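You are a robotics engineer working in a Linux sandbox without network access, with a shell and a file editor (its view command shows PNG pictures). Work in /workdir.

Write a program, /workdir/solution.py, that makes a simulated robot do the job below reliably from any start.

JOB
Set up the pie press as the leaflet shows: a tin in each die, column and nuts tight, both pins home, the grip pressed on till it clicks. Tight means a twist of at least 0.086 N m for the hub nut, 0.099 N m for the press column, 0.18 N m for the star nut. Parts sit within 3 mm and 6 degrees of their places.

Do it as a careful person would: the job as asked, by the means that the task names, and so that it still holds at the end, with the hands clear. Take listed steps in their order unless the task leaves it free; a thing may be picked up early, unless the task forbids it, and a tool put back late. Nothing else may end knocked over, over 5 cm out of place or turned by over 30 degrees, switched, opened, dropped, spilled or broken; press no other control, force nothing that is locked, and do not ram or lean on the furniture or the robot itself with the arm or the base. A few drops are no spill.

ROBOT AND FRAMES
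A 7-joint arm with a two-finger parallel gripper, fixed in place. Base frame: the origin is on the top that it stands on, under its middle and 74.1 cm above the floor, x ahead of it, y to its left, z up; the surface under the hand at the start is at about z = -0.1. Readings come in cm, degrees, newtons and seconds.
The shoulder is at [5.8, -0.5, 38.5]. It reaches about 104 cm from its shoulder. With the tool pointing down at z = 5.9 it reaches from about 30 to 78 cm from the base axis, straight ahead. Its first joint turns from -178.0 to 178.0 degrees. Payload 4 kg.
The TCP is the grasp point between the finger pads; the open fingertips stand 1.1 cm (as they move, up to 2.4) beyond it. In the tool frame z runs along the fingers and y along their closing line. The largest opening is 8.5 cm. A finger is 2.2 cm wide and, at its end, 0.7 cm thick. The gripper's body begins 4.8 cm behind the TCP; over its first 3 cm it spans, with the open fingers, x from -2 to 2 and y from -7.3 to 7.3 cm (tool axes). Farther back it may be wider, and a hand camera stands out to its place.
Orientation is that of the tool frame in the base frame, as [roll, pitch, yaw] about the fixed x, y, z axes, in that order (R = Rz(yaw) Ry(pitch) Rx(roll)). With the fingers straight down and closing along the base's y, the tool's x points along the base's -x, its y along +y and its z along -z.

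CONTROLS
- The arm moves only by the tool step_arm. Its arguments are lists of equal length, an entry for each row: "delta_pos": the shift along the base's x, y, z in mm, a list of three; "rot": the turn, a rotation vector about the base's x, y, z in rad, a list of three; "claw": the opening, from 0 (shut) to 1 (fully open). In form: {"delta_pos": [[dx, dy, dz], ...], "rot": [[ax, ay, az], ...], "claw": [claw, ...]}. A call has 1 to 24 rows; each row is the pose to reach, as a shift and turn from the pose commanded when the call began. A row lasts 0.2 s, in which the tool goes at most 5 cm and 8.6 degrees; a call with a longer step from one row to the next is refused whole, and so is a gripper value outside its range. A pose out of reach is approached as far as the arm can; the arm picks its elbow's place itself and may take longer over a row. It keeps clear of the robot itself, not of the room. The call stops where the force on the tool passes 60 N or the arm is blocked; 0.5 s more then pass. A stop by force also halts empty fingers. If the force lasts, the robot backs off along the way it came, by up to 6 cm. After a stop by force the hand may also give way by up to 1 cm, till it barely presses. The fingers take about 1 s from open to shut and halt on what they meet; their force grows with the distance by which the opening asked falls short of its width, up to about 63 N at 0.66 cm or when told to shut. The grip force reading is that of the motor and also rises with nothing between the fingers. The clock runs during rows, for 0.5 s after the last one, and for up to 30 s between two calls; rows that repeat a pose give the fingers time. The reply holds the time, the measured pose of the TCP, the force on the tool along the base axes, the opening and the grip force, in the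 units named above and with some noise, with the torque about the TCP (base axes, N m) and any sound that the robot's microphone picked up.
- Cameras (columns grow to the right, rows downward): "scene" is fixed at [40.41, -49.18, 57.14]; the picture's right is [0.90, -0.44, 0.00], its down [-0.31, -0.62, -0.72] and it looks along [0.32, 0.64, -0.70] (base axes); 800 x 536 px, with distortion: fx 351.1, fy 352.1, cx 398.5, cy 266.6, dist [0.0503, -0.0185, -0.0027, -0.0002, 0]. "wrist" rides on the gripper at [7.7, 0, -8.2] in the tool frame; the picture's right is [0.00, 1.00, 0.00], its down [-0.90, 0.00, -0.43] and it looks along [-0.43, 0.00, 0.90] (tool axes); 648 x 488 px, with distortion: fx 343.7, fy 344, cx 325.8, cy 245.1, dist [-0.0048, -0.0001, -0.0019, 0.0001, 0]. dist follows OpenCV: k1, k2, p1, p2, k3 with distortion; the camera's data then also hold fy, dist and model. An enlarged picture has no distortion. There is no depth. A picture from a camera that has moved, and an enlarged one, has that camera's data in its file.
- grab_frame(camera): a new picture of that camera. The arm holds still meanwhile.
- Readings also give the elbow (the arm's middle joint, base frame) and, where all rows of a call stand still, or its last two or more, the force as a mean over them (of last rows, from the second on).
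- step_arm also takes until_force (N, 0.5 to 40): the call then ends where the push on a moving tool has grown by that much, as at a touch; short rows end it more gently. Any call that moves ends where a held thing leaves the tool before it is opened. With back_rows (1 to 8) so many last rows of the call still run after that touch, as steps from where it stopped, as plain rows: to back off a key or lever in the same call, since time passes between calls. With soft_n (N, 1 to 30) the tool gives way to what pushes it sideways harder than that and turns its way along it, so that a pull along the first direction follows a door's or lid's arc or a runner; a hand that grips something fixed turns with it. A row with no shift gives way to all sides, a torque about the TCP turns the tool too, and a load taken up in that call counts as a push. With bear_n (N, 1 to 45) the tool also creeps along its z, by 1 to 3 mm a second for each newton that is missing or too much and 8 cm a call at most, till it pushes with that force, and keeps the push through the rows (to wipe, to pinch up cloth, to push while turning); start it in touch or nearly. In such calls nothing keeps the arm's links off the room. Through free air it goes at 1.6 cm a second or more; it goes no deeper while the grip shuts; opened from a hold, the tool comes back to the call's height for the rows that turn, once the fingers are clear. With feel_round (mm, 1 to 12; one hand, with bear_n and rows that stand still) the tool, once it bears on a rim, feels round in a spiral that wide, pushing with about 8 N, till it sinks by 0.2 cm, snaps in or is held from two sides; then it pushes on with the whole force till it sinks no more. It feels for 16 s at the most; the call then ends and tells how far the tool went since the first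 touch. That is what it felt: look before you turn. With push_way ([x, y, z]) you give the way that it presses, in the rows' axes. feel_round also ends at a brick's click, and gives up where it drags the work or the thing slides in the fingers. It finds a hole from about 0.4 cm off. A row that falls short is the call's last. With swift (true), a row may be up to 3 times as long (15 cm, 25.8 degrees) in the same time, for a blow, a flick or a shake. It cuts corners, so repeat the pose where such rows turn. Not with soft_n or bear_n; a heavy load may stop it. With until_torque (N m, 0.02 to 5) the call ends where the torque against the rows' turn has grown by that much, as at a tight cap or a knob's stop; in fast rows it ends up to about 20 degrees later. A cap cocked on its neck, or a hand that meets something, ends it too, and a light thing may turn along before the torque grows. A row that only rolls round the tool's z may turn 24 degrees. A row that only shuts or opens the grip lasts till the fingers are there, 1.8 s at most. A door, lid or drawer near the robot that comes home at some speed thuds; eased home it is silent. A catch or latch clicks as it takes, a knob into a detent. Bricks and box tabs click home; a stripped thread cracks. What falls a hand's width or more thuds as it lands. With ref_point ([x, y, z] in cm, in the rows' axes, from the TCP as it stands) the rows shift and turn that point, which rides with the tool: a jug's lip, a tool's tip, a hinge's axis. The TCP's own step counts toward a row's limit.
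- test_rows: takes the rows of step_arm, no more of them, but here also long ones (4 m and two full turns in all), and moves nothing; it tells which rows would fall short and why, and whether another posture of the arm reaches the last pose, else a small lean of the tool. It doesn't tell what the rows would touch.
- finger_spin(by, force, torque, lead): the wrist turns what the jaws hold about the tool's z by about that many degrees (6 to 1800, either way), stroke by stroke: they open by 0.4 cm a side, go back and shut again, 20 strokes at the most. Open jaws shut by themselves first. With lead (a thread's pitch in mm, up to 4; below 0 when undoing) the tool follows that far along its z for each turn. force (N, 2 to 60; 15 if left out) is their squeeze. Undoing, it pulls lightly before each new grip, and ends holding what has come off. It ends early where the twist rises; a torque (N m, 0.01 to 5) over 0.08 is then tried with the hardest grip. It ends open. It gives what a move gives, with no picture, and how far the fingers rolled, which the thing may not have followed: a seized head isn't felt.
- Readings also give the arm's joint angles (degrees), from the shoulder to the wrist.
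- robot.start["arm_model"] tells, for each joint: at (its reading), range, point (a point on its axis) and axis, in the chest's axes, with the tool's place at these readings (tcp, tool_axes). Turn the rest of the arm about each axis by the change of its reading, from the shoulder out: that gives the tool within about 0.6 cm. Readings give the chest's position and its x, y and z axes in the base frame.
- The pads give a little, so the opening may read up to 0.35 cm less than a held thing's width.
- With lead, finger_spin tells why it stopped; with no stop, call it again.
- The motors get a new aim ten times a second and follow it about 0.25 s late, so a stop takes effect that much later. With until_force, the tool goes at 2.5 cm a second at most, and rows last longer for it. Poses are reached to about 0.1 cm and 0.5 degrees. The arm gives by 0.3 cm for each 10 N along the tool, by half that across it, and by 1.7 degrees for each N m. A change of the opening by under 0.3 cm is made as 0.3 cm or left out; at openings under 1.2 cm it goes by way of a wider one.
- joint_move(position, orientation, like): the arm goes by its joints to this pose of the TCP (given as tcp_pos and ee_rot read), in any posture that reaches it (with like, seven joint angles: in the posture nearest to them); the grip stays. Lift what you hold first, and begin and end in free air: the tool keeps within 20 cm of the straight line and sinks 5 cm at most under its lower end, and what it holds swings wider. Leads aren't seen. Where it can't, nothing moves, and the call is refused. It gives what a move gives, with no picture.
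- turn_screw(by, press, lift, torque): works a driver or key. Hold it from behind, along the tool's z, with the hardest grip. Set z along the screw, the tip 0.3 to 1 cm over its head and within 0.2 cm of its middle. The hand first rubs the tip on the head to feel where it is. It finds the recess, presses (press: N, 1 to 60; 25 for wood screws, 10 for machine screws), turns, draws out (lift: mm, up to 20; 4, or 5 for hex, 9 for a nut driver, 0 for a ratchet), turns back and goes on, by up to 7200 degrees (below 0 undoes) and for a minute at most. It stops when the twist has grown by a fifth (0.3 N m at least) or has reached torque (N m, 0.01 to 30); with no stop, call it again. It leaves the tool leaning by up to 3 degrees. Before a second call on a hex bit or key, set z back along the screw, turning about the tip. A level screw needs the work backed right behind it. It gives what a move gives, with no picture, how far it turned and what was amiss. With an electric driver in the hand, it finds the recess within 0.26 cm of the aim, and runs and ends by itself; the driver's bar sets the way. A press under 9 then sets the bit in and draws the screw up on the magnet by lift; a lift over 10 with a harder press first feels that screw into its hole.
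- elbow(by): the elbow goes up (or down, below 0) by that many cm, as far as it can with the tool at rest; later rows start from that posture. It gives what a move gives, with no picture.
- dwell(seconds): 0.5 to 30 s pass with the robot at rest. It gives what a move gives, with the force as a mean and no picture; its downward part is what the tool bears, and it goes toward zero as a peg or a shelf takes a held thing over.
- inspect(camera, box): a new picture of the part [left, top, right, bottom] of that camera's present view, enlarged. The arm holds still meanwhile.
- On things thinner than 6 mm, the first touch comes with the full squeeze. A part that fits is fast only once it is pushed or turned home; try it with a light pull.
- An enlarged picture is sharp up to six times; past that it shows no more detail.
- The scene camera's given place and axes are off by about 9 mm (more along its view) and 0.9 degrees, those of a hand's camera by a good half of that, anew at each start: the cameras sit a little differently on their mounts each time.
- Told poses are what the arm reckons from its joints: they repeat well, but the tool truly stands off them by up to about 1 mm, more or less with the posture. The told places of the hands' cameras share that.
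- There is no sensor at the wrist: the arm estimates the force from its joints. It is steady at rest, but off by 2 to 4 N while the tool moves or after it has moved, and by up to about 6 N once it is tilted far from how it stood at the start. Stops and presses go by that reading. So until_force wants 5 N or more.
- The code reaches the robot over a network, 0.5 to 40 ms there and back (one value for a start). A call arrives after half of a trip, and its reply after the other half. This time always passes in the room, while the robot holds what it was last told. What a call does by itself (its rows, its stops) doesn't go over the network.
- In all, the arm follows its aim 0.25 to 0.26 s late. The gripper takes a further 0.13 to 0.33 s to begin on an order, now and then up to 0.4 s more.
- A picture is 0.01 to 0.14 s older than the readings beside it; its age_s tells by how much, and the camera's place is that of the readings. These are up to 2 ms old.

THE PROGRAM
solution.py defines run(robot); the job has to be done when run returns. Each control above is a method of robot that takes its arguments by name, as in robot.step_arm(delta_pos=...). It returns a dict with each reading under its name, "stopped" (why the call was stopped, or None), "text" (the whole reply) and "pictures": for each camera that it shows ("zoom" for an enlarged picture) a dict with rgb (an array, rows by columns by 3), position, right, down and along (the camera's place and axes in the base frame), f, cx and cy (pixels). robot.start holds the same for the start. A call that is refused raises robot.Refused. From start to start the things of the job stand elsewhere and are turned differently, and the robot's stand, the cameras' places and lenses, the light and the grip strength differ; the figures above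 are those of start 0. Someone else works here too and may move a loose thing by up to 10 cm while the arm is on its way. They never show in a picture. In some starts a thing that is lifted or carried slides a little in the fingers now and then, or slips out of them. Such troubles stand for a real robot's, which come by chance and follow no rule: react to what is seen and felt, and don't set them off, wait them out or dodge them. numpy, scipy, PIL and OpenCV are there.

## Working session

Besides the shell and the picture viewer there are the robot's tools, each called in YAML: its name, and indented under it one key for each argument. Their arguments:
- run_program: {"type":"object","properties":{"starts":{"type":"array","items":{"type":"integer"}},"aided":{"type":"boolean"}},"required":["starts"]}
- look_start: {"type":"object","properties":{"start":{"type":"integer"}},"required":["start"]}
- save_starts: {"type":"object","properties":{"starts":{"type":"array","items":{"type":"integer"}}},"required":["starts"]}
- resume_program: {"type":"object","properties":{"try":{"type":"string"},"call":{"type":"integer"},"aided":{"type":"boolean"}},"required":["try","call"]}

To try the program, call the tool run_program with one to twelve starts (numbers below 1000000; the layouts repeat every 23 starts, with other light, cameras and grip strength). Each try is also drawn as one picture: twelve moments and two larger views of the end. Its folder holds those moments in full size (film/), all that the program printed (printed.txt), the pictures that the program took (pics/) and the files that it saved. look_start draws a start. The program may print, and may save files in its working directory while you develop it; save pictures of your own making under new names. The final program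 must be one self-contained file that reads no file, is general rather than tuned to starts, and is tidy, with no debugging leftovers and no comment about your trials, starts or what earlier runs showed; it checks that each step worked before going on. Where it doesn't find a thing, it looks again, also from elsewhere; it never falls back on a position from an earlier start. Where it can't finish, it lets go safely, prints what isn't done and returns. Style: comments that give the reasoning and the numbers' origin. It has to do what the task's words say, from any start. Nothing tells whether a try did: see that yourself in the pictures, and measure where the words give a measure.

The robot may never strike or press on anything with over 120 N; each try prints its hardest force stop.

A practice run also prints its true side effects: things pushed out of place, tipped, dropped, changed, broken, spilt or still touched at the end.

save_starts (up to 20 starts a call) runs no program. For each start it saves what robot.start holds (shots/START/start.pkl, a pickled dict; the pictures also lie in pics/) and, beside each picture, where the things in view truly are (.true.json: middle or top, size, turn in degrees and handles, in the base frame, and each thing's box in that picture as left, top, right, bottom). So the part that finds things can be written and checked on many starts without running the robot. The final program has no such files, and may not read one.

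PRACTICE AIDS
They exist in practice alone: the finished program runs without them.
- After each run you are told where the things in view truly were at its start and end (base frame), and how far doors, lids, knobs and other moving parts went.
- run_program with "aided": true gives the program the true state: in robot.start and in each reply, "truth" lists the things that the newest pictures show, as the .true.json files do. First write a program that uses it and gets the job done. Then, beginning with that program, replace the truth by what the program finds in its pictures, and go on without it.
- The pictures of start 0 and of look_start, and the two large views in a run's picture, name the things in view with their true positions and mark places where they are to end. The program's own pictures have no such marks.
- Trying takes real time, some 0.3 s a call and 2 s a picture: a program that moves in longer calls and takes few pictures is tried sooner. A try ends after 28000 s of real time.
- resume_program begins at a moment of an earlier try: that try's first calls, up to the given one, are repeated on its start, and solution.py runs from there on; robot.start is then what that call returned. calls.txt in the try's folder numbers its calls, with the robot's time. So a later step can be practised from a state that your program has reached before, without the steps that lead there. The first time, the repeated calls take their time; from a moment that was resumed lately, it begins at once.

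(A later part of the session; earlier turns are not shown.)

```bash
cd /workdir && for d in runs/024* runs/025*; do [ -f $d/log.txt ] && echo $d $(awk '/^take tin/{n=$3;tw=$9} /^take [^t]/{n=""} /gripped/&&n{printf "| t%s tw%s %s %s ",n,tw,$2,$3} /left the tool/&&n{printf "LOST "}' $d/log.txt); done; grep -A14 "take turntable" runs/025_start111/log.txt | sed -e 's/  */ /g' | cut -c1-170; grep -A14 "take lever" runs/025_start105/log.txt | sed -e 's/  */ /g' | cut -c1-170
```

```text
runs/024_start12 | t1 tw25 5.08 18.8 | t2 tw26 5.01 18.4 | t3 tw26 4.84 30.2 | t4 tw28 4.84 30.7 LOST | t4 tw37 5.04 18.8
runs/024_start7 | t1 tw25 5.08 17.8 | t2 tw26 4.99 12.7 | t3 tw25 4.87 51.9 LOST | t3 tw24 4.87 61.6 LOST | t3 tw24 4.84 8.9 | t4 tw26 4.87 22.4 LOST | t4 tw34 4.96 23.7
runs/025_start100 | t1 tw24 5.07 23.0 | t2 tw24 5.01 22.4 | t3 tw24 4.93 22.9 | t4 tw25 4.84 7.0
runs/025_start101 | t1 tw24 5.08 29.7 | t2 tw24 4.96 20.9 | t3 tw24 4.87 21.3 | t4 tw25 4.87 29.7 LOST | t4 tw25 4.84 6.7
runs/025_start102 | t1 tw24 5.09 17.0 | t2 tw25 4.99 20.7 | t3 tw25 4.83 4.1 | t4 tw26 4.93 21.7
runs/025_start103
runs/025_start105 | t1 tw25 5.07 16.5 | t2 tw26 4.99 17.5 | t3 tw26 4.88 49.7 LOST | t3 tw26 4.84 6.9 | t4 tw27 4.84 6.4
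runs/025_start106 | t1 tw23 5.09 18.2 | t2 tw24 4.96 20.4 | t3 tw24 4.86 20.7 | t4 tw24 4.8 7.8
runs/025_start107 | t1 tw24 5.07 29.5 | t2 tw25 4.99 13.5 | t3 tw25 4.89 17.2 | t4 tw26 4.89 19.0
runs/025_start108 | t1 tw25 5.09 20.2 | t2 tw26 4.96 16.9 | t3 tw25 4.86 40.2 LOST | t3 tw25 4.83 3.9 | t4 tw31 4.86 42.1 LOST | t4 tw29 4.8 3.4
runs/025_start109 | t1 tw24 5.09 21.3 | t2 tw25 4.96 19.1 | t3 tw25 4.93 17.1 | t4 tw35 4.93 19.3
runs/025_start110 | t1 tw24 5.08 27.0 | t2 tw24 5.01 14.2 | t3 tw24 4.84 8.3 | t4 tw25 4.88 24.7 LOST | t4 tw26 4.88 22.6
runs/025_start111 | t1 tw32 4.96 18.9 | t2 tw23 5.0 16.9 | t3 tw24 4.92 16.5 | t4 tw24 4.8 5.1
take turntable hold 0 lean 55 twist -4 load 0.97 call 81
 s16 turntable [0.81, 0.93] [-0.21 -0.18 0. 0. 0. -0.19] WIDE [-0.19 -0.19 -0.05 -0.05 0.08 -0.16] T[-0.07 -0.07 0.07] tilt 0 yaw 140.0
 gripped 2.76 47.9 [-0.1, 1.5, 1.3] [-30 78 -29 77 -24 -34 47]
 h17 turntable [0.83, 0.91] [ 0.03 0.03 0.01 -0.62 0.31 0.79] WIDE [ 0.05 -0.01 0.02 -1.17 0.04 0.87] T[-0.05 -0.07 0.02] tilt 0 yaw 138.0
 h18 turntable [0.92, 0.92] [-0.02 0.02 0.03 0.01 0.13 0.03] T[-0.02 -0.08 -0.03] tilt 0 yaw 139.0
 offer [0. 0. 0.] [ -8 64 -37 125 -41 -77 27]
 push [-0.02 0.05 3.71] STOP dF [-1.22 1.59 0.9 ] 2.76 48.1 call 96
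 h19 turntable [0.92, 0.92] [ 0.02 0.01 -0.03 -0.07 -0.15 -0. ] T[-0.02 -0.09 0.03] tilt 0 yaw 140.0
 push [0.01 0.09 3.74] STOP dF [-0.52 0.61 0.6 ] 2.76 48.2 call 100
 h20 turntable [0.93, 0.93] [ 0.02 0.01 0.01 -0.02 0.01 -0.04] T[-0.02 -0.11 0.02] tilt 0 yaw 139.0
 push [-0.09 0. 4.85] STOP dF [ 0.19 3.18 -0.6 ] 2.76 47.9 call 104
 h21 turntable [0.92, 0.92] [-0.03 0.01 0.03 0.01 0.01 -0.01] T[ 0.01 -0.11 0.05] tilt 0 yaw 140.0
 push [-0.09 0.14 0.27] dF [0.81 2.91 4.8 ] 2.76 47.9 call 108
 h22 turntable [0.93, 0.92] [ 0.01 -0.02 -0.05 0.07 -0.01 -0. ] T[-0.02 -0.12 -0.04] tilt 0 yaw 139.0
 s23 turntable [0.95, 0.95] [-0.14 -0.19 0.03 -0.12 0.05 -0.04] T[ 0. -0.12 0.03] tilt 0 yaw 140.0
take lever hold 0 lean 0 twist 40 load 0.67 call 379
 s91 lever [0.81, 0.77] [ 0.02 -0. 0. 0. 0. 0.33] T[ 0.02 -0.01 -0.04] tilt 90 yaw 134.0
 gripped 1.01 64.8 [0.1, 0.4, -0.4] [ 21 54 26 106 -46 29 81]
 h92 lever [0.72, 0.75] [ 0.03 -0. 0.01 0.02 0.48 -0.21] T[-0.01 0.06 -0.1 ] tilt 90 yaw 135.0
 h93 lever [0.76, 0.8] [-0.01 0.01 0. 0.03 -0.28 0.01] T[-0.04 -0.01 -0.08] tilt 91 yaw 134.0
 offer [0. 0. 0.] [ 11 46 39 83 -31 61 78]
 push [-0.1 -0.02 1.53] STOP dF [ 0.78 -0.06 0.8 ] 1.01 65.3 call 391
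 h94 lever [0.78, 0.78] [ 0.02 -0.01 -0.01 0.01 0.13 0.02] T[ 0.03 0.03 -0.09] tilt 90 yaw 134.0
 push [ 0.04 0.01 -0.03] dF [-0.21 0.07 2.3 ] 1.01 64.5 call 395
 h95 lever [0.85, 0.85] [ 0.03 -0.01 -0.02 0.01 -0.15 -0.06] T[ 0. 0.07 -0.12] tilt 91 yaw 134.0
 push [ 0.05 -0.01 0.01] dF [ 0.43 -0.28 0. ] 1.01 64.5 call 397
 s96 lever [0.79, 0.78] [ 0.03 -0.02 0.02 -0.02 0.04 0.03] T[ 0.04 0.04 -0.16] tilt 92 yaw 134.0
 !call 402 joint_move {} [26.9, 28.5, 34.3, 79.5, -15.9, 76.6, 97.7] [24.5, 8.61, 75.29]
=== state lever call 403 t 1055.2 real 1565
take star nut hold 0 lean 0 twist 42 load 0.49 call 403
```

```bash
cd /workdir && for d in runs/025*; do [ -f $d/log.txt ] || continue; echo ${d#runs/025_} $(grep ^survey $d/log.txt); echo "   " $(awk '/^take/{n=$2;f=1} /^ s[0-9]/&&f{f=0; split($0,a,/[][]/); split(a[4],b," "); if(n~/col|wash|turn|hub|index|punch|lever/) printf "%s %s %s |",substr(n,1,4),b[1],b[2]}' $d/log.txt); done; sed -e 's/  */ /g' runs/025_start111/log.txt | grep -E "offer|s[0-9]+ (col|sle|was|hub)" | head -16 | cut -c1-150
```

```text
start100 survey [0.87, 0.41, 0.92, 0.87, 0.87, 0.86, 0.83, 0.87] [ 61.96 -2.91 3.14 0. 0. 136.57] [ 0.32 0.19 -0.62 -0.1 -0.07 -0.19]
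    colu -0.01 0.05 |wash -0.06 -0.07 |turn -0.18 -0.11 |hub -0.09 -0.06 |hub 0.01 0.02 |inde 0.06 -0.02 |punc 0.05 0.07 |leve 0.02 0.01 |
start101 survey [0.85, 0.39, 0.91, 0.88, 0.85, 0.88, 0.86, 0.87] [ 61.57 -1.46 3.17 0. 0. 138.12] [ 0.33 0.35 -0.12 0.35 0.37 0.03]
    colu 0.04 0.02 |wash 0.04 -0. |turn -0.02 -0.05 |hub 0.05 -0.03 |inde 0.08 -0. |punc 0.07 0.03 |leve 0.09 0.02 |
start102 survey [0.9, 0.41, 0.91, 0.85, 0.86, 0.86, 0.78, 0.85] [ 63.06 -8.09 3.05 0. 0. 131.21] [ 0.41 0.14 -1.02 0.6 -0.21 0.68]
    colu 0.03 0.05 |wash 0.03 -0.02 |turn 0.01 -0.05 |hub -0.01 -0.04 |inde 0.07 -0. |punc 0.06 0.08 |leve 0.02 -0.06 |
start103 survey [0.89, 0.41, 0.91, 0.88, 0.87, 0.88, 0.82, 0.86] [ 63.34 -11.08 3.2 0. 0. 128.69] [ 0.01 0.06 0.37 -0.26 -0.19 -0.12]
    colu 0.03 0.01 |wash 0.01 -0.04 |
start105 survey [0.89, 0.41, 0.9, 0.86, 0.86, 0.86, 0.83, 0.86] [ 63.15 -6.18 2.39 0. 0. 134.26] [-0.2 0.25 -0.05 -0.08 0.54 -0.19]
    colu -0. 0.04 |wash -0.03 -0.04 |turn -0.1 -0.03 |hub -0.03 -0.04 |inde 0.04 -0.04 |punc 0.07 0.02 |leve 0.02 -0. |
start106 survey [0.86, 0.4, 0.91, 0.87, 0.86, 0.88, 0.84, 0.83] [ 61.3 -6.1 2.94 0. 0. 132.92] [-0.32 -0.12 1.05 -0.24 0.22 0.42]
    colu -0. -0.01 |wash 0.05 0.05 |turn 0.1 0.1 |hub 0.09 0.08 |inde 0. 0.05 |punc -0.04 -0.06 |leve 0.02 0.01 |
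start107 survey [0.84, 0.37, 0.88, 0.86, 0.86, 0.86, 0.84, 0.85] [ 63.06 -3.4 2.71 0. 0. 135.89] [-0.02 0.71 0.42 0.01 0.31 0.74]
    colu 0.03 0.06 |wash 0.06 0.03 |turn 0.14 0.03 |hub 0.06 0.02 |inde 0.06 0.04 |punc 0.03 0.05 |leve 0.06 0.04 |
start108 survey [0.9, 0.45, 0.92, 0.88, 0.88, 0.88, 0.85, 0.87] [ 61.36 -8.53 2.57 0. 0. 132.14] [ 0.03 0.83 -0.79 -0.12 -0.27 0.06]
    colu -0.04 -0.01 |wash 0.04 -0.04 |turn -0.18 0.03 |hub -0.01 -0.02 |inde 0.03 -0.04 |punc 0.02 -0.07 |leve -0.01 -0.07 |
start109 survey [0.82, 0.37, 0.93, 0.87, 0.86, 0.87, 0.82, 0.87] [ 64.18 0.18 2.57 0. 0. 138.55] [ 0.17 0.19 0.18 0.63 0.56 -0.18]
    colu 0.03 0. |wash 0.02 -0.01 |turn -0.06 -0.09 |hub 0.02 -0.02 |inde 0.04 0.01 |punc 0.05 0.01 |leve 0.07 -0. |
start110 survey [0.9, 0.41, 0.91, 0.88, 0.88, 0.88, 0.84, 0.86] [ 61.65 -7.79 2.38 0. 0. 131.49] [ 0.11 0.18 -0.45 -0.4 0.14 -0.36]
    colu 0.04 0.09 |wash -0.03 -0.06 |turn -0.09 -0.13 |hub -0.08 -0.04 |inde 0.09 0. |punc 0.12 0.14 |leve 0.01 -0.03 |
start111 survey [0.85, 0.4, 0.91, 0.87, 0.86, 0.87, 0.83, 0.88] [ 63.26 2.2 2.39 0. 0. 139.7 ] [ 0.48 0.03 1.06 0.16 -0.04 -0.23]
    colu -0.01 -0.05 |wash -0.02 -0.08 |turn -0.21 -0.18 |hub -0.01 -0.08 |inde -0.01 -0.05 |punc -0.01 -0.06 |leve 0.02 -0.09 |
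 s1 column [0.68, 0.7] [-0.01 -0.05 0. 0. 0. -0. ] 
 offer [-0. 0. 0.] [ 15 44 38 93 -32 53 54]
 s5 column [0.73, 0.74] [ -0.05 0.01 0.01 0.02 -0.01 -18. ] 
 s6 sleeve [0.79, 0.85] [ 0.01 -0.09 0. 0. 0. 2.4 ] WIDE [-0.03 -0.12 -0.06 -0.11 0.16 -0.76] T[-0.03 -0.01 0.02] tilt 0 yaw 140.0
 offer [-0.08 -0.05 0.03] [ 22 39 51 89 -33 66 45]
 s10 sleeve [0.84, 0.84] [-0.1 0.01 -0.01 0.03 0.14 -0. ] T[ 0.04 0.1 -0. ] tilt 0 yaw 112.0
 s11 washer [0.93, 0.93] [-0.02 -0.08 0. 0. 0. 0.03] T[-0.04 0.06 -0.01] tilt 0 yaw 140.0
 offer [-0.03 0.06 0.02] [ 22 57 38 79 -39 56 54]
 s15 washer [0.66, 0.92] [-0.02 -0.03 -0.03 0.03 -0.06 -0. ] WIDE [ 0.04 0.02 -0.01 0.03 -0.12 0.14] T[0.04 0.1 0.03] tilt 0 yaw 147.0
 offer [0. 0. 0.] [ -8 64 -37 125 -41 -77 27]
 s24 hub nut [0.62, 0.62] [-0.01 -0.08 0. 0. 0. 0.01] 
 offer [-0.04 -0.16 -0.02] [ 22 57 39 78 -39 58 54]
 s28 hub nut [0.63, 0.66] [-0.16 -0.15 -0.01 -0.02 -0.01 2.85] 
 offer [ 0. -0.01 0.01] [ 27 57 34 78 -36 55 65]
 offer [-0.02 0.01 0.01] [ 21 61 39 76 -31 61 61]
 offer [-0.1 0. -0. ] [ 38 65 54 93 -60 31 -3]
```

```bash
cd /workdir && ls runs/025_start100/pics | head -4; python3 - <<'E'
import cv2,numpy as np,glob
a=cv2.imread('/workdir/shots/8/pics/000_scene.png'); b=cv2.imread(sorted(glob.glob('/workdir/runs/025_start100/pics/*zoom*.[pj]*g'))[0])
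b=cv2.resize(b,(712,536)); cv2.imwrite('/workdir/tmp/v.png',np.hstack([a,b]))
E
```

```text
000_scene.json
000_scene.png
000_wrist.json
000_wrist.png
```

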